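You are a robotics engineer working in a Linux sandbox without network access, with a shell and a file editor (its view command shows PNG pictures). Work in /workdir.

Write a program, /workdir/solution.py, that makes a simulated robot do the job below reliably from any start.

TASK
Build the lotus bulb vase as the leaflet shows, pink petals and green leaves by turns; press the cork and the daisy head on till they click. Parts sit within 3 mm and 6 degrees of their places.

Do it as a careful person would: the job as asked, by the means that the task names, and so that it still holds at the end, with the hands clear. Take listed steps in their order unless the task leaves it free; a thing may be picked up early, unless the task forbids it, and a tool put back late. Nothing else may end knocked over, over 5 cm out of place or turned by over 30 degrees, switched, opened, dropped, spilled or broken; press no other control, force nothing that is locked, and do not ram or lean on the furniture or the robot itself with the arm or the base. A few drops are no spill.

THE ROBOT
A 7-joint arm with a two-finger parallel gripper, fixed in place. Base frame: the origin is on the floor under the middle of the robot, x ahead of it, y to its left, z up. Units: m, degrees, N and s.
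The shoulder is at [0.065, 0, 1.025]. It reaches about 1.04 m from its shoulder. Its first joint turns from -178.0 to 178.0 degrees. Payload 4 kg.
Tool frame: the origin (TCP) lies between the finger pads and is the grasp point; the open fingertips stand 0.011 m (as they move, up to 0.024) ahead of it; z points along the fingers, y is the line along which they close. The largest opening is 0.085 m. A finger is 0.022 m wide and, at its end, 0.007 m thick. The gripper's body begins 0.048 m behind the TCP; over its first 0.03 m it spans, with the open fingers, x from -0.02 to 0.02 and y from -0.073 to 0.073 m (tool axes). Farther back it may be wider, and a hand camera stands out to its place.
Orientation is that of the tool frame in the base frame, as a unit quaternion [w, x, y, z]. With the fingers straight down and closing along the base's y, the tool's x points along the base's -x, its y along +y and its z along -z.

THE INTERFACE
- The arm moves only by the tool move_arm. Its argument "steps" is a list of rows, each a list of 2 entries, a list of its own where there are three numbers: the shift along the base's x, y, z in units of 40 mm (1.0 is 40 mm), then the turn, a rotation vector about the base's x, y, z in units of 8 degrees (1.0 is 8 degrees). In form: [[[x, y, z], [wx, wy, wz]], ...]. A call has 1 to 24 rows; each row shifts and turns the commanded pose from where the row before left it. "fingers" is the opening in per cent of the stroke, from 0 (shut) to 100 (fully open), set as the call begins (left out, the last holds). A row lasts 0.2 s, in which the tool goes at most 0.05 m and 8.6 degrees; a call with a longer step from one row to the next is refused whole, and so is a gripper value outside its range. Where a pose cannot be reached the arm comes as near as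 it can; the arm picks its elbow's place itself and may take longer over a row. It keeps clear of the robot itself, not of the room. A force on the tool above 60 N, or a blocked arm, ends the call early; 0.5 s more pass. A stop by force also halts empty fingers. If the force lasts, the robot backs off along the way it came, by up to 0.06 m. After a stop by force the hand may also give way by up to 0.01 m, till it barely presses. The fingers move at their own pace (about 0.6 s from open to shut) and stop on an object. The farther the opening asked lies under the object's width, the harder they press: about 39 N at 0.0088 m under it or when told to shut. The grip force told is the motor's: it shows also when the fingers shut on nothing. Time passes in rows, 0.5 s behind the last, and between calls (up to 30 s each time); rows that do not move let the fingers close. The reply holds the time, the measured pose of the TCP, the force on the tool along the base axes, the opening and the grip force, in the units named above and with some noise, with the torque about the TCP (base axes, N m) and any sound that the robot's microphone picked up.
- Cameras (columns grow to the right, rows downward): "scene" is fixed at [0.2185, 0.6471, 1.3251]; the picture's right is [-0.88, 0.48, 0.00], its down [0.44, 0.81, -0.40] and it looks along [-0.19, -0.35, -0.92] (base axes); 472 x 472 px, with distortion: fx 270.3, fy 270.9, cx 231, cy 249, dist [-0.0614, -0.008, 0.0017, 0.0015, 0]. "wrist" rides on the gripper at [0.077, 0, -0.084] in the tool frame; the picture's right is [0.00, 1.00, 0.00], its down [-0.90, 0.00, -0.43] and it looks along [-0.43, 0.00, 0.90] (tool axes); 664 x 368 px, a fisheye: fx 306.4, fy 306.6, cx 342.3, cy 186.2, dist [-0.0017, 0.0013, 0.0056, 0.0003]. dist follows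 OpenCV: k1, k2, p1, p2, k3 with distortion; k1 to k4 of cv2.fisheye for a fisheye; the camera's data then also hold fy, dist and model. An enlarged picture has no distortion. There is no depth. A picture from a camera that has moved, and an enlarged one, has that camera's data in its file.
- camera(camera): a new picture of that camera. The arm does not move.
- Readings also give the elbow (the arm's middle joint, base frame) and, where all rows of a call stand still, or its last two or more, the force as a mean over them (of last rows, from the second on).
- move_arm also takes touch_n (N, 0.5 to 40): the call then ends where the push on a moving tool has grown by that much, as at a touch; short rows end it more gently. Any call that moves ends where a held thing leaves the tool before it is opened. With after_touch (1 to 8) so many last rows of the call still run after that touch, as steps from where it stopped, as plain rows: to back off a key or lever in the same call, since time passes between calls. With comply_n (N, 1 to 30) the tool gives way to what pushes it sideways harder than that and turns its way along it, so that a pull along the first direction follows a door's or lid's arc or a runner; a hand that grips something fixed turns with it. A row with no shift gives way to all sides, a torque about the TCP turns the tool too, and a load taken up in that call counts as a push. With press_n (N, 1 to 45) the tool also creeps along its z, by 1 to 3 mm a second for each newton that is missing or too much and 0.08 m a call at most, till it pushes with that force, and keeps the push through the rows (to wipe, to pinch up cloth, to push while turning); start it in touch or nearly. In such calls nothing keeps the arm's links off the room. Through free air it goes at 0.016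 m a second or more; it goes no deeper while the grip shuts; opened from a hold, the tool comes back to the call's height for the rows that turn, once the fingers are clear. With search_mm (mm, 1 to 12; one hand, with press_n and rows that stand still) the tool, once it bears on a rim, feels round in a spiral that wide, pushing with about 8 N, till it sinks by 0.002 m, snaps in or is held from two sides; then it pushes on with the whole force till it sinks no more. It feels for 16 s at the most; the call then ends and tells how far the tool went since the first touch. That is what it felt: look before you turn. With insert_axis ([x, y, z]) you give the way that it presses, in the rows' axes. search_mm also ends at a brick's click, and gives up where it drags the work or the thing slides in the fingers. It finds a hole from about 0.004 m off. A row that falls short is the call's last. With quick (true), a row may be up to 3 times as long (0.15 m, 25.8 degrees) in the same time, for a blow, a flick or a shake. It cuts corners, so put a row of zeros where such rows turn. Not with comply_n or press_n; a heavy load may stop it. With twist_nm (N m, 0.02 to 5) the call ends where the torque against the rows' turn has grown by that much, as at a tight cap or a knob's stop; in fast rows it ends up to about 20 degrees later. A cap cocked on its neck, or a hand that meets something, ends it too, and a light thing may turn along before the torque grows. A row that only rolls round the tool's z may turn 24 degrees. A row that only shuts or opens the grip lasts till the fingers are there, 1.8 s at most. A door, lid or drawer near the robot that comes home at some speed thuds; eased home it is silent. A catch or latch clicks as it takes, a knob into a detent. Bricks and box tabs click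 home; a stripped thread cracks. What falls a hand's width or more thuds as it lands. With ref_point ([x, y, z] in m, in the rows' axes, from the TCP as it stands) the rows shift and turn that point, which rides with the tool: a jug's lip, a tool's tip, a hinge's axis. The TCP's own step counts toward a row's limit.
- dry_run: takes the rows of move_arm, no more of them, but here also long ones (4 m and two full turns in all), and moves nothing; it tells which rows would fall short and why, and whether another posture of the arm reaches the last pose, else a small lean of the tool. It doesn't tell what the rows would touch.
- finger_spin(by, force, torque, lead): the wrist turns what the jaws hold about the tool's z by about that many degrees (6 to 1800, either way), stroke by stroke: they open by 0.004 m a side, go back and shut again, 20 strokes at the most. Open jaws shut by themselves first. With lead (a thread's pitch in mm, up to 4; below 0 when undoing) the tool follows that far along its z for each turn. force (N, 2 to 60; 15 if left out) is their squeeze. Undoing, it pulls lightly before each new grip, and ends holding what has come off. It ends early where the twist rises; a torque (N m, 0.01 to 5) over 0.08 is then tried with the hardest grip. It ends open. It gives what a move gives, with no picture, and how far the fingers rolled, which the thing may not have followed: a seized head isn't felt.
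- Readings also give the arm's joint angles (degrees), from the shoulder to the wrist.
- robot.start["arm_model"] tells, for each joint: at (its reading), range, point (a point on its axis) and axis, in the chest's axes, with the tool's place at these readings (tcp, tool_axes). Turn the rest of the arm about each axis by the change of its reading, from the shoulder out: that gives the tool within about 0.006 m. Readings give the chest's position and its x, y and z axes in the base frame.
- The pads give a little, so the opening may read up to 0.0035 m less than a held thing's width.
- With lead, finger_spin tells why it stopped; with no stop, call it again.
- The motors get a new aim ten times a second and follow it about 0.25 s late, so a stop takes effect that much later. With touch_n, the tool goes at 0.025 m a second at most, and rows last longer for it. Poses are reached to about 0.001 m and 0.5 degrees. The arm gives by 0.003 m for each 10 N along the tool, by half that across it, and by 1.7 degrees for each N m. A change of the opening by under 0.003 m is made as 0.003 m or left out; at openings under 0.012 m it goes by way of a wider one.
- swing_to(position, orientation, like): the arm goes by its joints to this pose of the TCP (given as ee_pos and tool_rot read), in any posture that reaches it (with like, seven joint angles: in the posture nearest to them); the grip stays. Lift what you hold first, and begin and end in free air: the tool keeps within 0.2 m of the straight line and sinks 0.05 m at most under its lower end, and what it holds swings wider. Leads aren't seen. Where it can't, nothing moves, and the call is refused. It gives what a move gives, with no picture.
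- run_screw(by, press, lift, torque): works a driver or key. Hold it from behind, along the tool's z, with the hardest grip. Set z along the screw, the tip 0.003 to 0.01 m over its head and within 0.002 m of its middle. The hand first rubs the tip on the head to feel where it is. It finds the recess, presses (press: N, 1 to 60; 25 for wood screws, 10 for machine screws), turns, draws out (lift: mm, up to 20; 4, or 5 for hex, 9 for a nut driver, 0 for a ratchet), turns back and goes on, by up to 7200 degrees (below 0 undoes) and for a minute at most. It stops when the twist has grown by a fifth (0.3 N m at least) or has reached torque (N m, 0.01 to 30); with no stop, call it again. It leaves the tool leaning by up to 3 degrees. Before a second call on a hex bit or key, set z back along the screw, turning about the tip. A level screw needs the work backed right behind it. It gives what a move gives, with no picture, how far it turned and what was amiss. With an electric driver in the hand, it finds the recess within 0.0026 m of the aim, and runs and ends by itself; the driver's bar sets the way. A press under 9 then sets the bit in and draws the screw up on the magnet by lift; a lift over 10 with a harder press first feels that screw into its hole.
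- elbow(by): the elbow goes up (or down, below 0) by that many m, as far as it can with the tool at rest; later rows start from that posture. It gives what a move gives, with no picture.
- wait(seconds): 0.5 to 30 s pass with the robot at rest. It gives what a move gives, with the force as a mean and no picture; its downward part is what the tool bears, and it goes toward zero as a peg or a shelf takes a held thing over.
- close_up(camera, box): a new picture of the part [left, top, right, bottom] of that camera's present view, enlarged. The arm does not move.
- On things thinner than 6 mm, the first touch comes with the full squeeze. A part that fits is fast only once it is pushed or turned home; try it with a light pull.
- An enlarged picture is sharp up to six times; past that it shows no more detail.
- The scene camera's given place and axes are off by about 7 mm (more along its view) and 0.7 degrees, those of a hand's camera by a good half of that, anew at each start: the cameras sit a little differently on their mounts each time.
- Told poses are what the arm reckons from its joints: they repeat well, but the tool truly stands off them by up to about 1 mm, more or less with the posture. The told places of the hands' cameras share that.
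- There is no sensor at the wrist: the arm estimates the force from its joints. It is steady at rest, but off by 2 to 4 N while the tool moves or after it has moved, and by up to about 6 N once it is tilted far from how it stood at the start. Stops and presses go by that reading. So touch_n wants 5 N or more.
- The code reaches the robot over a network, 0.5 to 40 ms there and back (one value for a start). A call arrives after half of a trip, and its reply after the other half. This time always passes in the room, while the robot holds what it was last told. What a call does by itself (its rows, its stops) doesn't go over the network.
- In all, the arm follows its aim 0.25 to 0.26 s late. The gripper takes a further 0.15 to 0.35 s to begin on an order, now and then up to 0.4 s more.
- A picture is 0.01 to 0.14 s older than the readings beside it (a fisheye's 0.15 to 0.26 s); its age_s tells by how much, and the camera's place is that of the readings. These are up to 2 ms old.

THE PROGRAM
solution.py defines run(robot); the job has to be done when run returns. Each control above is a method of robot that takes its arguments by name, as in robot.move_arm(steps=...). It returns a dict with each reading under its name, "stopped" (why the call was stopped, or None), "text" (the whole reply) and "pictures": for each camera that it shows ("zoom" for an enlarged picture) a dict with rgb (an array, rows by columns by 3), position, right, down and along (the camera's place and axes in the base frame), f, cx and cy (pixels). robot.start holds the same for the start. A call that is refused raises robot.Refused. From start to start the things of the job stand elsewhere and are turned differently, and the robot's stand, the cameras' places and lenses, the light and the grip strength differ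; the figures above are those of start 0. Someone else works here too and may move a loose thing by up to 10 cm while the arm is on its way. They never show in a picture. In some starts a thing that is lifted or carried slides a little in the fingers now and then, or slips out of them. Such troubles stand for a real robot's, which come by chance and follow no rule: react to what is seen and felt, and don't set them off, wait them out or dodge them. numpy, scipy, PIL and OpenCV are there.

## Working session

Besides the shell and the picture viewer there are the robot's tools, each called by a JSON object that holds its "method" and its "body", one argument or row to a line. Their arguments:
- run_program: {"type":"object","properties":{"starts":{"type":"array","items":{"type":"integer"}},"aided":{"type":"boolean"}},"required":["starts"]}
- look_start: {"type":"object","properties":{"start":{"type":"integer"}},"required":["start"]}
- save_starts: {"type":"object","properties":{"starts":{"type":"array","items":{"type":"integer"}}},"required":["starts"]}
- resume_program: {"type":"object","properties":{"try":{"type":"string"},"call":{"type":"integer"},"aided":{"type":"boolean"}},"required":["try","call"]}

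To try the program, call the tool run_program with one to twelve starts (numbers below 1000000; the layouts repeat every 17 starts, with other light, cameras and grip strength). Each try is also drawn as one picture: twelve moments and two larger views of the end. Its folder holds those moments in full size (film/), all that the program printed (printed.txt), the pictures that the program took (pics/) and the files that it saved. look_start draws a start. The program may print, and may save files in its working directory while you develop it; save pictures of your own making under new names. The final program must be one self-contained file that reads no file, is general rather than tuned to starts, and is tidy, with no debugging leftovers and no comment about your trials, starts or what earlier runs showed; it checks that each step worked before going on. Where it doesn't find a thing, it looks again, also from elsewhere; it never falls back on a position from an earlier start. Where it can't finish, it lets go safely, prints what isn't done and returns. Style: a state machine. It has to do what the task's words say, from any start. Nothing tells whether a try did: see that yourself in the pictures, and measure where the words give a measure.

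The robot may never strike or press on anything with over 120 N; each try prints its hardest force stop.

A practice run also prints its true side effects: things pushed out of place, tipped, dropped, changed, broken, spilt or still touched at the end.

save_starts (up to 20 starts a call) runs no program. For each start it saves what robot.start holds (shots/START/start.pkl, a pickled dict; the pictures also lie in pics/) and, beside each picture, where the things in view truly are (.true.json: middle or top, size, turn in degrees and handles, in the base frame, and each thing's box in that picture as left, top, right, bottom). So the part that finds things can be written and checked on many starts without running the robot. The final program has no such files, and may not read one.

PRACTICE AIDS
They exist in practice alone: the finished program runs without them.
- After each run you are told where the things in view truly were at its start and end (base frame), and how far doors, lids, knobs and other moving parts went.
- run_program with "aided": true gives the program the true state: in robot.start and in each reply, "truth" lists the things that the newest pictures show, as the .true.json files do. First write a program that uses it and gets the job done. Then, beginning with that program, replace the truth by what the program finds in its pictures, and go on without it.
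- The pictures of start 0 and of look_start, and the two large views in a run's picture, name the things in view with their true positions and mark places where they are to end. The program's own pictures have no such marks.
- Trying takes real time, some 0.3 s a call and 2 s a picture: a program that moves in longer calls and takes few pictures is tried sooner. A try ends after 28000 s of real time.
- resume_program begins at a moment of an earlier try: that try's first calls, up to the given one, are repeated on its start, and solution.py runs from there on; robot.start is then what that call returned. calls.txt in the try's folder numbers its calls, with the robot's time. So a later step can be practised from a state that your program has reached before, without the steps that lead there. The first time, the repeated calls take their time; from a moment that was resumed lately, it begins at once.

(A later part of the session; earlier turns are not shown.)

```bash
cd /workdir && cat src/55* src/60*
```

```text
# ------------------------------------------------------------------------------------ finding

Sighting = namedtuple("Sighting", "merit pose")


def likeness(rgb, white, colour):
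    """From 0 to 1, how well each pixel lies in a colour's ranges."""
    red, green, blue = np.moveaxis(np.log((rgb + 6) / (white + 6)), -1, 0)
    margins = [np.minimum(value - low, high - value) / softness
               for value, (low, high), softness in zip((red - green, green - blue, green), colour, (0.04, 0.06, 0.2))]
    return np.clip(0.5 + np.min(margins, 0), 0, 1).astype(np.float32)


class Map:
    """Pictures laid out on a level plane, seen from above; rows run along the base's y."""

    def __init__(self, shots, middle, half, step):
        self.step = step
        offsets = np.arange(-half, half, step)
        self.points = middle + np.stack([*np.meshgrid(offsets, offsets), np.zeros((len(offsets),) * 2)], -1)
        weights, total = 1e-6, 0.0
        for shot in shots:
            pixels = shot.project(self.points)
            weight = shot.sample(pixels, shot.unhidden()) * (0.3 / length(self.points - shot.eye)) ** 6
            weights, total = weights + weight, total + weight[..., None] * shot.sample(pixels)
        self.seen = (weights > 2e-6).astype(np.float32)
        self.rgb = (total / weights[..., None]).astype(np.float32)

    def stencil(self, half):
        offsets = np.arange(-int(half / self.step), int(half / self.step) + 1) * self.step
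        return np.stack([*np.meshgrid(offsets, offsets), np.zeros((len(offsets),) * 2)], -1)

    @staticmethod
    def mean(image, weights):
        return cv2.filter2D(image, -1, (weights / np.abs(weights).sum()).astype(np.float32), borderType=cv2.BORDER_CONSTANT)

    def best_stamp(self, image, patches, yaws, allowed=1.0):
        """Where a set of rectangles (x0, x1, y0, y1, sign) matches an image best."""
        signed, best = (2 * image - 1) * self.seen, Sighting(-np.inf, None)
        stencil = self.stencil(np.abs(patches)[:, :4].max() * 1.45)
        for yaw in yaws:
            x, y, _ = np.moveaxis(stencil @ turn(UP, yaw), -1, 0)
            inside = [(x > x0) & (x < x1) & (y > y0) & (y < y1) for x0, x1, y0, y1, _ in patches]
            merit = allowed * self.mean(signed, sum(patch[4] * mask / mask.sum() for patch, mask in zip(patches, inside)))
            if merit.max() > best.merit:
                best = Sighting(merit.max(), yawed(yaw, self.points.reshape(-1, 3)[merit.argmax()]))
        return best


def spot_disc(shot, middle, half, heights):
    """The place that looks most like eight dark slots on an even face."""
    best = Sighting(0.0, None)
    for height in heights:
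        above = Map([shot], np.r_[middle[:2], height], half, 2 * MM)
        dark, stencil = darkness(above.rgb), above.stencil(Disc.RADIUS)
        off = np.abs(length(stencil) - Disc.SLOT_RADIUS)
        ring, face = np.exp(-0.5 * (off / (1.5 * MM)) ** 2), (off > 6 * MM) & (off < 20 * MM)
        wave = [above.mean(dark, ring * part(np.radians(8 * azimuth(stencil)))) for part in (np.cos, np.sin)]
        rough = np.sqrt(np.maximum(above.mean(dark ** 2, face) - above.mean(dark, face) ** 2, 0))
        merit = np.hypot(*wave) / (rough + 0.1) * (above.mean(above.seen, face) > 0.9)
        at = np.unravel_index(merit.argmax(), merit.shape)
        if merit[at] > best.merit:
            best = Sighting(merit[at], yawed(np.degrees(np.arctan2(wave[1][at], wave[0][at])) / 8, above.points[at]))
    return best


def spot_boards(shots, scene, white):
    above = Map(shots, origin(scene.disc.pose) + (Board.THICKNESS * MM - Disc.THICKNESS) * UP, 0.6, 4 * MM)
    wood, allowed = likeness(above.rgb, white, PALE_WOOD), 1.0
    patches = [(-0.12, 0.12, -0.12, 0.12, 4), (-0.15, -0.13, -0.12, 0.12, -1), (0.13, 0.15, -0.12, 0.12, -1),
               (-0.12, 0.12, -0.15, -0.13, -1), (-0.12, 0.12, 0.13, 0.15, -1)]
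    found = []
    for _ in scene.boards:
        rough = above.best_stamp(wood, patches, range(0, 90, 3), allowed).pose
        allowed = allowed * (length(above.points - origin(rough)) > 0.22)
        guesses = [shifted(rough @ yawed(yaw), -Board.THICKNESS * MM * UP) for yaw in range(0, 360, 90)]
        found.append([max((fit(board.shape, guess, shots, (8, 8, 0.1, 0.01, 0.01, 3), reaches=(12, 8, 4, 2, 1))[::-1]
                           for guess in guesses), key=first) for board in scene.boards])
    straight, crossed = (found[0][0], found[1][1]), (found[1][0], found[0][1])
    return [Sighting(*result) for result in max(straight, crossed, key=lambda pair: pair[0][0] + pair[1][0])]


def spot_leaflet(shots, scene, white, shoulder):
    """The leaflet stands behind the disc and faces the robot."""
    middle = origin(scene.disc.pose) - Disc.THICKNESS * UP
    above = Map(shots, middle, 0.6, 4 * MM)
    away, half = azimuth(middle - shoulder), Leaflet.WIDTH / 2
    patches = [(-half, half, 0, 0.03, 3), (-half, half, -0.02, 0, -3),
               (-half - 0.03, -half, -0.01, 0.015, -1), (half, half + 0.03, -0.01, 0.015, -1)]
    rough = above.best_stamp(likeness(above.rgb, white, WHITE), patches, away - 90 + np.arange(-45, 46, 2.5),
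                             (above.points - middle) @ heading(away) > 0)
    pose, support = fit(scene.leaflet.shape, rough.pose, shots, (10, 10, 0.1, 0.01, 0.01, 2), reaches=(12, 8, 4, 2, 1))
    return Sighting(rough.merit, pose)


class Sketch:
    """A shot reduced to what the search for parts needs: colours, and the directions of its edges."""
    PIXELS_PER_METRE = 2000

    def __init__(self, shot, scene, white, height=None):
        self.shot, self.scene = shot, scene
        self.scale = shot.scale(shot.at_height(shot.size / 2, height or scene.table + 0.025))
        self.shrink = min(1.0, self.PIXELS_PER_METRE / self.scale)
        self.rgb = cv2.resize(shot.image, None, fx=self.shrink, fy=self.shrink, interpolation=cv2.INTER_AREA)
        dx, dy = (cv2.Sobel(np.log(self.rgb + 25), -1, *order) / 8 for order in ((1, 0), (0, 1)))
        tensor = np.stack([(dx * dx - dy * dy).sum(2), (2 * dx * dy).sum(2), (dx * dx + dy * dy).sum(2)], -1)
        self.grain = cv2.GaussianBlur(tensor[..., :2] / (tensor[..., 2:] + 0.002), (0, 0), 1.3)
        self.colour = lru_cache(None)(lambda colour: likeness(self.rgb, white, colour))

    def read(self, image, pixels):
        return self.shot.sample((pixels + 0.5) * self.shrink - 0.5, image)

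    def seeds(self, shape):
        """Pixels round which the shape's first colour gathers, as a ring or as a patch."""
        inner, outer, share = shape.patch
        distance = length(np.moveaxis(np.mgrid[-75:76, -75:76], 0, -1)) / (self.shrink * self.scale * MM)
        colour = self.colour(shape.marks[0][0])
        gathered = Map.mean(colour, (distance >= inner) * (distance < outer) * (1 - 0.5 * (distance / outer) ** 2))
        if inner:
            gathered -= Map.mean(colour, distance < 0.5 * inner)
        spacing = int(2 * max(outer, 12) * MM * self.shrink * self.scale)
        peaks = np.argwhere((gathered == ndimage.maximum_filter(gathered, spacing)) & (gathered > share))
        peaks = peaks[np.argsort(-gathered[tuple(peaks.T)])][:10]
        return (peaks[:, ::-1] + 0.5) / self.shrink - 0.5

    def merits(self, shape, pose, floor, shifts=np.zeros((1, 2)), screen=None):
        """How well the shape's outline and colours match the picture, for each shift of it in pixels."""
        shot = self.shot
        eye = place(inverse(pose), shot.eye)
        points, tangents, _ = shape.outline(eye)
        points, tangents = place(pose, points), tangents @ pose[:3, :3].T
        some = np.nonzero(points[:, 2] > floor - MM)[0][::1 + len(points) // 80 * (len(shifts) > 1)]
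        pixels = shot.project(points[some])
        shown = shot.sample(pixels, shot.unhidden())
        if screen is not None:
            shown = shown * ~screen(points[some], shot.eye)
        tx, ty = unit(shot.project(points[some] + 1e-4 * tangents[some]) - pixels).T
        expected = np.stack([ty * ty - tx * tx, -2 * tx * ty], 1) * shown[:, None]
        edges = np.einsum("spk,pk->s", self.read(self.grain, pixels + shifts[:, None]), expected)
        colours = np.mean([self.read(self.colour(colour), shot.project(place(pose, marks)) + shifts[:, None]).mean(1)
                           for colour, marks in shape.marks_from(eye)], 0)
        return edges / max(shown.sum(), (0.85 if screen is None else 0.25) * len(shown), 1) + 0.3 * colours

    def posed(self, shape, rotation, pixel, floor, sunk):
        """The shape resting at this level, with the middle of its first marks behind a pixel."""
        balls = place_balls(frame(rotation), shape.balls)
        middle = rotation @ shape.marks[0][1].mean(0)
        height = floor - sunk * MM - (balls[:, 2] - balls[:, 3]).min() + middle[2]
        return frame(rotation, self.shot.at_height(pixel, height) - middle)

    def scan(self, shape, rest, pixel, yaws, reach):
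        """The best merit, yaw and pixel for one way of resting."""
        tilt, twist, sunk = rest
        floor = self.scene.table + (Board.HOLDER if sunk else Board.THICKNESS) * MM
        spread = np.arange(-reach, reach + 0.1, 1.2) * MM * self.scale
        shifts, results = np.stack(np.meshgrid(spread, spread), -1).reshape(-1, 2), []
        for yaw in yaws:
            pose = self.posed(shape, resting(yaw, tilt, twist), pixel, floor, sunk)
            merits = self.merits(shape.above(sunk), pose, floor, shifts)
            results.append((merits.max(), yaw, pixel + shifts[merits.argmax()], rest))
        return max(results, key=first)

    def recognise(self, shape, pixel, screen):
        """The resting pose near a seed that explains the picture best."""
        square = azimuth(self.scene.boards[0].pose[:3, 0]) + np.array([0, 180])
        scans = [self.scan(shape, rest, pixel, square if rest[2] else np.arange(0, 360, 12) if rest[0] % 180 else shape.spins, 12)
                 for rest in shape.rests]
        sightings = [Sighting(0.0, None)]
        for merit, yaw, at, rest in scans:
            if merit < max(max(scans, key=first)[0] - 0.2, 0.3):
                continue
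            _, yaw, at, (tilt, twist, sunk) = self.scan(shape, rest, at, [yaw] if rest[2] else yaw + np.arange(-9, 10, 3), 3.6)
            rotation = resting(yaw, tilt, twist)
            balls = place_balls(self.posed(shape, rotation, at, self.scene.table, 0), shape.balls)
            low = balls[balls[:, 2] - balls[:, 3] < self.scene.table + 4 * MM, :3]
            for floor in np.unique(self.scene.floor(low[:, None] + core(8, 0)).round(4)):
                if sunk and floor < self.scene.table + 16 * MM:
                    continue
                guess, lean = self.posed(shape, rotation, at, floor, sunk), 2.0 if sunk else 0.7
                about = level(guess) if sunk else frame(origin=place(guess, shape.marks[0][1].mean(0)))
                pose, _ = fit(shape.above(sunk), guess, [self.shot], (3, 3, 0.4, lean, lean, 8), about, screen, (3, 2, 1, 0.5))
                sightings.append(Sighting(self.merits(shape.above(sunk), pose, floor)[0], pose))
        return max(sightings, key=first)

    def sightings(self, part, near=None, within=0.03):
        """Things in the picture that look like this part and are not some other known thing."""
        shot, scene = self.shot, self.scene
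        screen, found = scene.screen(part), []
        for pixel in self.seeds(part.shape):
            ray = shot.ray(pixel)
            path = shot.eye + ray * np.linspace(0, (scene.table - shot.eye[2]) / min(ray[2], -0.2), 200)[:, None]
            if (near is None or length(path - near).min() < within) and not scene.claims(path, part):
                found.append(self.recognise(part.shape, pixel, screen))
        return [sighting for sighting in found if sighting.pose is not None]


def stick_poses(sketches, part, middle):
    """Poses along the long axis of the space in which all pictures show a stick's colour."""
    scene, colour = sketches[0].scene, part.shape.marks[0][0]
    points = np.r_[middle[:2], scene.table] + 2.5 * MM * np.moveaxis(np.mgrid[-32:32, -32:32, :48], 0, -1)
    filled = np.mean([sketch.read(sketch.colour(colour), sketch.shot.project(points)) for sketch in sketches], 0) > 0.75
    filled &= points[..., 2] > scene.floor(points) - 2 * MM
    for other in scene.known([part]):
        if other.shape in (part.shape, BULB):
            balls = other.balls()
            filled[filled] = (length(points[filled][:, None] - balls[:, :3]) - balls[:, 3]).min(1) > 6 * MM
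    lumps = ndimage.label(filled, np.ones((3, 3, 3)))[0]
    if filled.sum() < 20:
        return []
    lump = points[lumps == np.bincount(lumps[filled]).argmax()]
    way, poses = np.linalg.eigh(np.cov(lump.T, bias=True))[1][:, -1], []
    for axis, roll, slide in product((way, -way), (0, 45, 90, 135), (0, -7 * MM, 7 * MM)):
        rotation = resting(azimuth(axis), between(axis, UP), roll)
        poses.append(frame(rotation, lump.mean(0) + slide * axis - rotation @ part.shape.marks[0][1].mean(0)))
    return poses


# ----------------------------------------------------------------------------------- planner

class Berth(namedtuple("Berth", "base local entry spare seat")):
    """A place for a part: on which thing and where on it, how far the part slides in, how far short it may be
    let go, and which of its seats in the vase this is (None for a stopover on the way there)."""

    @property
    def pose(self):
        return self.base.pose @ self.local


Plan = namedtuple("Plan", "grip opening hand berth release")


class Planner:
    """Chooses grips, viewpoints and paths that the arm reaches and that keep clear of everything."""
    BACK_OFF, HEADROOM, LET_GO = 0.045, 0.16, 6 * MM

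    def __init__(self, arm, camera, scene):
        self.arm, self.camera, self.scene = arm, camera, scene
        self.failed = []

    def effort(self, hands, openings, skip=(), margin=8 * MM, least=0.6 * MM):
        """How awkward each hand pose is; infinite where it is out of reach or touches something."""
        ease = self.arm.ease(hands)
        corners = hand_dots(openings[0])[::3]
        usable = (ease > 0) & ((hands[:, 2, :3] @ corners.T).min(1) + hands[:, 2, 3] > self.scene.table)
        cost = np.full(len(hands), np.inf)
        if usable.any():
            gaps = np.min([self.scene.gaps(hands[usable], opening, skip) for opening in openings], 0)
            cost[usable] = (np.clip(1 - ease[usable] / 20, 0, 1) ** 2 + (np.clip(1 - gaps / margin, 0, 1) ** 2).sum(1) +
                            np.where(gaps.min(1) < least, np.inf, 0))
        for hand in self.failed:
            cost += (length(origin(hands) - origin(hand)) < 0.05) & ((hands[:, :3, :3] * hand[:3, :3]).sum((1, 2)) > 2.95)
        return cost

    def holds(self, part, grips, pose, room):
        """For each grip of a part at this pose, opened by `room`: the least effort, and the hand's pose that has it."""
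        turned = np.array([pose @ yawed(angle) for angle in part.shape.turns if angle % 15 == 0])
        hands = turned @ np.array([grip.hand for grip in grips])[:, None]
        costs = np.abs(self.arm.posture(hands)[4] - self.arm.joints[6]) / 1000
        costs[self.arm.ease(hands @ frame(origin=-self.BACK_OFF * UP)) < 0] = np.inf
        for width in {grip.width for grip in grips}:
            some = np.isfinite(costs) & [[grip.width == width] for grip in grips]
            costs[some] += self.effort(hands[some], (width + room, width), (part,))
        return costs.min(1), hands[np.arange(len(grips)), costs.argmin(1)]

    def plan(self, part, seats, stopovers, hold=None):
        """How to take a part to one of its seats, or to one of the `stopovers()` from which it can be taken there.

        `hold` is the grip in which it already is, if any.
        """
        grips = part.shape.grips + (hold,) * (hold is not None)
        own = np.array([np.inf if grip is hold else grip.cost for grip in grips])
        take, hands, room = np.where(np.isinf(own), 0, np.inf), [None] * len(grips), 0.0
        for room in (14 * MM, 8 * MM, 4 * MM) * (hold is None):
            take, hands = self.holds(part, grips, part.pose, room)
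            take += own
            if np.isfinite(take.min()):
                break
        berths = list(seats)
        places = [self.holds(part, grips, along(berth.pose, berth.spare), self.LET_GO) for berth in berths]
        costs = np.array([cost for cost, _ in places]).reshape(-1, len(grips))
        if not seats or (take + costs).min() > (own + costs).min() + 4.5:
            berths += stopovers()
            places += [self.holds(part, grips, along(berth.pose, berth.spare), self.LET_GO) for berth in berths[len(seats):]]
            costs = np.array([cost for cost, _ in places])
        onward = np.array([np.inf if seats and berth.seat is None else 0.0 for berth in berths])
        for _ in range(2):
            finish = (costs + onward[:, None]).min(0)
            onward = np.minimum(onward, 1 + (costs + own + finish).min(1))
        total = take + costs + onward[:, None]
        if not np.isfinite(total.min()):
            raise Setback(f"there is no way to move the {part.name}")
        to, by = np.unravel_index(total.argmin(), total.shape)
        return Plan(grips[by], min(grips[by].width + room, STROKE), hands[by], berths[to], places[to][1][by])

    def resting_places(self, part):
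        spot, middle = self.free_spot(part), frame(origin=-part.shape.balls[:, :3].mean(0))
        return [Berth(self.scene.ground, self.scene.dropped(part.shape, frame(resting(yaw, tilt, twist), spot) @ middle), 0, 0, None)
                for tilt, twist, sunk in part.shape.rests if not sunk for yaw in range(0, 360, 30 if tilt % 180 else 360)]

    def free_slots(self, part):
        board, depth = self.scene.boards[0], Board.SLOT_DEPTH * MM
        return [Berth(board, along(mouth, -depth), depth, 0, None)
                for mouth in self.scene.free_mouths(board) if isinstance(part.shape, Stick)]

    def free_spot(self, part):
        """The place on a board that has the most level room round it."""
        grid = np.array(list(product(np.arange(-0.1, 0.101, 0.01), np.arange(-0.11, 0.111, 0.01), [Board.THICKNESS * MM])))
        spots = np.concatenate([place(board.pose, grid) for board in self.scene.boards if board.pose is not None])
        room = np.zeros(len(spots))
        for radius in np.arange(0.005, 0.06, 0.005):
            floor = self.scene.floor(spots[:, None] + radius * heading(np.arange(0, 360, 15)))
            room[(np.abs(floor - spots[:, 2:]).max(1) < MM) & (room > radius - 0.006)] = radius
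        others = np.concatenate([thing.balls() for thing in self.scene.known([part])])
        apart = (length(spots[:, None, :2] - others[:, :2]) - others[:, 3]).min(1)
        reach = length((spots - self.arm.shoulder)[:, :2])
        return spots[np.argmax(3 * np.minimum(room, apart) + np.minimum(apart, 0.1) - 0.2 * np.abs(reach - 0.52))]

    def viewpoint(self, point, distance, slant, avoid=(), skip=()):
        """A hand pose that shows a point from about `slant` degrees off the vertical, and not from where `avoid` are."""
        sight = self.camera.mount[:3, :3] @ turn([1, 0, 0], 12) @ UP
        backs = [UP] + [tipped(towards, lean) for towards in range(0, 360, 45) for lean in (12, 24, 36)]
        rotations = [hand_turn(yaw, back) for yaw in range(0, 360, 30) for back in backs]
        hands = np.array([frame(r, point - r @ (origin(self.camera.mount) + distance * sight)) for r in rotations])
        eyes = origin(hands @ self.camera.mount)
        cost = self.effort(hands, (STROKE,), margin=0.02, least=0.012) + ((between(eyes - point, UP) - slant) / 15) ** 2
        cost += np.abs(self.arm.posture(hands)[4] - self.arm.joints[6]) / 200 + between(-axis_of(hands), UP) / 60
        for eye in avoid:
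            cost += 3 * np.clip(1 - between(eyes - point, eye - point) / (1.5 * slant + 10), 0, 1)
        screen = self.scene.screen(*skip)
        for index in np.argsort(cost)[:40]:
            if np.isfinite(cost[index]) and not screen(point[None], eyes[index])[0]:
                return hands[index]
        raise Setback("there is no place to look from")

    def sweep(self, start, end):
        """Closely spaced hand poses on an arc round the shoulder, with the last joint staying in its range."""
        ends = [origin(pose) - self.arm.shoulder for pose in (start, end)]
        bearings = azimuth(ends[0]) + np.array([0, wrap(azimuth(ends[1]) - azimuth(ends[0]))])
        rolls = [self.arm.posture(pose)[4] for pose in (start, end)]
        yaws = [bearing + roll + wrap(hand_yaw(pose) - bearing - roll) for pose, bearing, roll in zip((start, end), bearings, rolls)]
        count = int(max(gap(start, end)[0] / 0.011, (abs(yaws[1] - yaws[0]) + between(axis_of(start), axis_of(end))) / 2.2)) + 2
        table = np.array([[length(e[:2]), e[2], bearing, yaw, *-axis_of(pose)]
                          for e, bearing, yaw, pose in zip(ends, bearings, yaws, (start, end))])
        return np.array([frame(hand_turn(row[3], unit(row[4:])), self.arm.shoulder + row[0] * heading(row[2]) + row[1] * UP)
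                         for row in np.linspace(*table, count)])

    def climbs(self, pose, height):
        """Ways from a pose up to a height: straight, drawn towards the shoulder, and with less lean."""
        inward = unit((self.arm.shoulder - origin(pose)) * [1, 1, 0])
        for pull, upright in ((0, 0), (0, 0.8), (0.7, 0), (0.35, 3)):
            rotation = hand_turn(hand_yaw(pose), unit(upright * UP - axis_of(pose)))
            yield self.sweep(pose, frame(rotation, origin(pose) + max(height - pose[2, 3], 0) * (UP + pull * inward)))

    def route(self, start, goal, margin, skip, load):
        """A clear way up, across and down, as a list of legs; a load is kept low and an empty hand high."""
        ends = np.array([start, goal])
        needed = np.minimum(self.scene.gaps(ends, self.arm.opening, skip, load).min(0) - 0.7 * MM, margin)
        lowest = self.scene.table + (0 if len(load) or gap(start, goal)[0] < 0.04 else self.HEADROOM)

        def clear(leg):
            return (self.arm.ease(leg).min() > min(self.arm.ease(ends).min(), 0) - 3 and
                    (self.scene.gaps(leg, self.arm.opening, skip, load) > needed).all())

        for height in max(origin(ends)[:, 2].min(), lowest) + np.arange(0, 0.3, 0.025):
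            for up, down in product(*[filter(clear, self.climbs(pose, height)) for pose in ends]):
                across = self.sweep(up[-1], down[-1])
                if clear(across):
                    return [up, across, down[::-1]]
        return []

    def way_to(self, goal, skip, load):
        """Hand poses through free air, if need be by way of a high, upright one or with less room to spare."""
        arm = self.arm
        bearing = azimuth(origin(arm.aim) + origin(goal) - 2 * arm.shoulder)
        home = frame(hand_turn(bearing), (arm.shoulder + 0.5 * heading(bearing)) * [1, 1, 0] + (self.scene.table + 0.3) * UP)
        for margin, stops in product((12 * MM, 4 * MM), ([arm.aim, goal], [arm.aim, home, goal])):
            routes = [self.route(a, b, margin, skip, load) for a, b in zip(stops, stops[1:])]
            if all(routes):
                return [pose for leg in chain(*routes) for pose in leg[::-3][::-1] if gap(leg[0], pose) > (1e-6, 1e-3)] + [goal]
        return None

    def travel(self, goal, skip=(), load=np.zeros((0, 4))):
        arm, way = self.arm, self.way_to(goal, skip, load)
        arrived = way is not None and arm.follow(way)
        if arrived:
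            arm.raise_elbow()
            if gap(arm.pose, goal)[0] > 3 * MM or gap(arm.pose, goal)[1] > 2:
                arm.follow([goal], step=0.01)
        if not arrived or gap(arm.pose, goal)[0] > 4 * MM or gap(arm.pose, goal)[1] > 3:
            self.failed.append(goal)
            raise Setback(f"the hand did not get where it should ({arm.stopped or 'no way there'})")
```

```bash
cd /workdir && cat src/65*
```

```text
# ----------------------------------------------------------------------------------- lookout

class Match(namedtuple("Match", "merit support pose")):
    """A fitted pose, how well colours and edges agree with it roughly, and the share of its outline that is met exactly."""

    @property
    def score(self):
        return self.merit + 0.5 * self.support


class Lookout:
    """Takes the camera about to find things, and keeps the scene up to date."""
    SURE, LIKELY, FAINT = 0.72, 0.55, 0.42

    def __init__(self, planner):
        self.planner, self.arm, self.camera, self.scene = planner, planner.arm, planner.camera, planner.scene
        self.white = None

    def overview(self, bearing):
        spot = self.arm.shoulder + 0.47 * heading(bearing) + 0.095 * UP
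        self.planner.travel(frame(hand_turn(bearing, tipped(bearing + 180, 30)), spot))
        self.arm.rest()
        return self.camera.wide()

    def view(self, point, radius, distance, slant, avoid=(), skip=()):
        self.planner.travel(self.planner.viewpoint(point, distance, slant, avoid, skip))
        self.arm.rest()
        return self.camera.zoom(point, radius)

    def find_disc(self):
        """Sweeps the table until the disc shows; returns the overview that has it."""
        heights = self.arm.shoulder[2] - np.arange(0.16, 0.34, 0.015)
        for bearing in (45, 15, 75, -15, 105):
            wide = self.overview(bearing)
            rough = spot_disc(wide, self.arm.shoulder + 0.58 * heading(bearing), 0.32, heights)
            if rough.pose is None:
                continue
            close = self.camera.zoom(origin(rough.pose), 0.11)
            merit, pose = spot_disc(close, origin(rough.pose), 0.13, rough.pose[2, 3] + np.arange(-0.03, 0.031, 0.006))
            if merit > 1.3:
                self.set_disc(fit(DISC, pose, [close], (5, 5, 8, 0.01, 0.01, 3), reaches=(5, 3, 1.5, 1))[0])
                self.white = np.median(close.sample(close.project(place(pose, circle(35 * MM, 0, 5 * MM)[0]))), 0)
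                return wide
        raise Setback("the disc is nowhere to be seen")

    def set_disc(self, pose):
        self.scene.disc.pose, self.scene.table = pose, pose[2, 3] - Disc.THICKNESS

    def find_fixtures(self, overviews):
        scene = self.scene
        scene.leaflet.pose = spot_leaflet(overviews, scene, self.white, self.arm.shoulder).pose
        for board, sighting in zip(scene.boards, spot_boards(overviews, scene, self.white)):
            board.pose = sighting.pose

    def calibrate(self):
        """Looks at the disc from all round, which tells where the camera sits and where the disc is.

        The farthest slot becomes the first, a petal's, since the hand has more room to lean with a petal.
        """
        disc, shots, sightings = self.scene.disc, [], []
        for _ in range(5):
            shot = self.view(origin(disc.pose), 0.09, 0.25, 33, [shot.eye for shot in shots], (disc,))
            merit, rough = spot_disc(shot, origin(disc.pose), 0.11, disc.pose[2, 3] + np.arange(-0.012, 0.013, 0.006))
            if merit < 1.3:
                raise Setback("the disc is not where it was")
            rough = rough @ yawed(45 * round(wrap(azimuth(disc.pose[:3, 0]) - azimuth(rough[:3, 0])) / 45))
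            shots.append(shot)
            sightings.append(fit(disc.shape, rough, [shot], (5, 5, 6, 3, 3, 3), reaches=(4, 3, 1.5, 0.5, 0.3))[0])
        pose = self.camera.calibrate(shots, sightings)
        away = wrap(azimuth(origin(pose) - self.arm.shoulder) - azimuth(pose[:3, 0]))
        self.set_disc(pose @ yawed(45 * round(away / 45)))

    def survey(self):
        scene = self.scene
        overviews = [self.find_disc()]
        bearing = azimuth(origin(scene.disc.pose) - self.arm.shoulder)
        overviews += [self.overview(bearing + aside) for aside in (22, -25)]
        self.find_fixtures(overviews)
        self.calibrate()
        self.find_fixtures(overviews)
        sticks, trimmings = (board.pose for board in scene.boards)
        shots = [self.view(place(sticks, 0.03 * UP), 0.15, 0.36, 25)]
        shots.append(self.view(place(sticks, 0.03 * UP), 0.15, 0.36, 25, [shots[0].eye]))
        shots += [self.view(place(trimmings, [x, y, 0.01]), 0.15, 0.36, 15)
                  for x, y in ((-0.08, -0.08), (0.08, -0.08), (0.08, 0.14), (-0.08, 0.14))]
        self.enter(shots)

    def enter(self, shots):
        """Gives the parts that have no place the best sightings in these pictures."""
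        scene = self.scene
        sketches = [Sketch(shot, scene, self.white) for shot in shots]
        for large in (True, False):
            missing = {part.shape: part for part in scene.parts if part.pose is None and (part.shape is BULB) == large}
            found = [(merit, shape, pose) for shape, part in missing.items() for sketch in sketches
                     for merit, pose in sketch.sightings(part) if merit > self.SURE]
            for _, shape, pose in sorted(found, key=first, reverse=True):
                taken = any(length(shape.middle(pose) - other.shape.middle(other.pose)) < 0.012
                            for other in scene.parts if other.pose is not None)
                unplaced = [part for part in scene.parts if part.shape is shape and part.pose is None]
                if unplaced and not taken:
                    unplaced[0].pose = pose

    def search(self, part, guesses):
        """Looks for a part where it is guessed to be, and then ever farther over the table."""
        around = part.shape.middle(guesses[0]) if guesses else origin(self.scene.disc.pose)
        studied = np.zeros((0, 3))
        for lead in chain([guesses] if guesses else [], self.leads(part, around)):
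            middle = part.shape.middle(lead[0])
            if (length(studied - middle) > 0.025).all():
                studied = np.r_[studied, [middle]]
                if self.study(part, lead):
                    return
        raise Lost(f"the {part.name} is nowhere to be seen")

    def leads(self, part, around):
        """Sweeps the table outwards from a point, and yields what looks somewhat like the part."""
        scene = self.scene
        grid = np.r_[around[:2], scene.table + 0.015] + 0.17 * np.array(list(product(range(-4, 5), range(-4, 5), [0])))
        reach = length((grid - self.arm.shoulder)[:, :2])
        spots = grid[(reach > 0.28) & (reach < 0.95) & (length(grid - origin(scene.disc.pose)) < 0.55)]
        visits = sorted(product(spots, (15, 32)), key=lambda visit: length(visit[0] - around) + visit[1] / 100)
        for spot, slant in visits[:40]:
            with suppress(Setback):
                sketch = Sketch(self.view(spot, 0.14, 0.34, slant), scene, self.white)
                yield from ([pose] for merit, pose in sorted(sketch.sightings(part), key=first)[:-3:-1] if merit > self.FAINT)

    def study(self, part, guesses):
        """Looks at a spot from three sides, and fits the part there however it may lie or lean."""
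        scene, shape = self.scene, part.shape
        middle, shots = shape.middle(guesses[0]), []
        for _ in range(3):
            with suppress(Setback):
                shots.append(self.view(middle, 0.075, 0.25, 28, [shot.eye for shot in shots]))
        if len(shots) < 2:
            return False
        sketches = [Sketch(shot, scene, self.white) for shot in shots]
        guesses = guesses + [pose for sketch in sketches for _, pose in sketch.sightings(part, middle, 0.06)]
        if isinstance(shape, Stick):
            guesses += stick_poses(sketches, part, middle)
        merit, _, pose = self.match(part, shots, guesses, (4, 4, 4, 8, 8, 10), reaches=(5, 4, 3, 2, 1.5, 1, 0.7))
        if merit > self.LIKELY:
            part.pose = scene.dropped(shape, pose) if abs(scene.sunk(shape, pose)) < 2.5 * MM else pose
        return merit > self.LIKELY

    def confirm(self, part):
        """Measures a loose part anew from close by; False if it is not there."""
        middle = part.shape.middle(part.pose)
        self.arm.rest()
        shot = self.camera.zoom(middle, part.shape.extent() + 0.015)
        best = self.match(part, [shot], [part.pose], (2, 2, 0.4, 1, 1, 3), frame(origin=middle))
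        if best.merit < self.SURE or best.support < 0.7:
            best = max([Sighting(best.merit + 0.05, best.pose)] + Sketch(shot, self.scene, self.white).sightings(part, middle), key=first)
        if best.merit > self.LIKELY:
            part.pose = best.pose
        return best.merit > self.LIKELY

    def measure(self, part, guesses, slack):
        """Fits a part from where the hand is."""
        shot = self.camera.zoom(part.shape.middle(guesses[0]), part.shape.extent() + 0.008)
        return self.match(part, [shot], guesses, slack)

    def measure_held(self, part, held):
        """How a part sits in the fingers: as it was taken unless the pictures show that it slid or turned."""
        arm, start = self.arm, self.arm.aim
        box = self.camera.box(part.shape.middle(arm.pose @ held), part.shape.extent() + 0.008)
        arm.follow([shifted(start, 5 * MM * (start[:3, 1] - axis_of(start)) + 5 * MM * UP)], step=4 * MM)
        echo = self.camera.enlarge(box)
        arm.follow([start], step=4 * MM)
        shot = self.camera.enlarge(box)
        shot.echoes.append(echo.image)
        best = self.match(part, [shot], [arm.pose @ held], (2, 0.4, 0.15, 1, 3, 3), arm.pose)
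        if best.merit < self.SURE or best.support < 0.75:
            pivot = frame(origin=(fingertip(arm.opening) - 8 * MM) * UP)
            slides = [pivot @ frame(turn([0, 1, 0], angle), [x * MM, 0, z * MM]) @ inverse(pivot) for angle in (0, -7, 7, -15, 15)
                      for x, z in ((0, 0), (0, 4), (0, -4), (4, 0), (-4, 0), (0, 8))]
            slid = self.match(part, [shot], [arm.pose @ slide @ held for slide in slides], (3, 0.4, 3, 1, 6, 4), arm.pose)
            best = slid if slid.score > best.score + 0.1 else best
        return best

    def match(self, part, shots, guesses, slack, about=None, reaches=(3, 2, 1, 0.5, 0.3)):
        """Fits a part to pictures, trying one guess after another until it shows well."""
        scene = self.scene
        sketches = [Sketch(shot, scene, self.white, part.shape.middle(guesses[0])[2]) for shot in shots]
        screen, best = scene.screen(part), Match(0.0, 0.0, guesses[0])
        for guess in guesses:
            shape = scene.showing(part.shape, guess)
            pose, support = fit(shape, guess, shots, slack, about, screen, reaches)
            merit = np.mean([sketch.merits(shape, pose, scene.table, screen=screen)[0] for sketch in sketches])
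            if Match(merit, support, pose).score > best.score + 0.04:
                best = Match(merit, support, pose)
            if best.merit > self.SURE and best.support > 0.8:
                break
        return best
```

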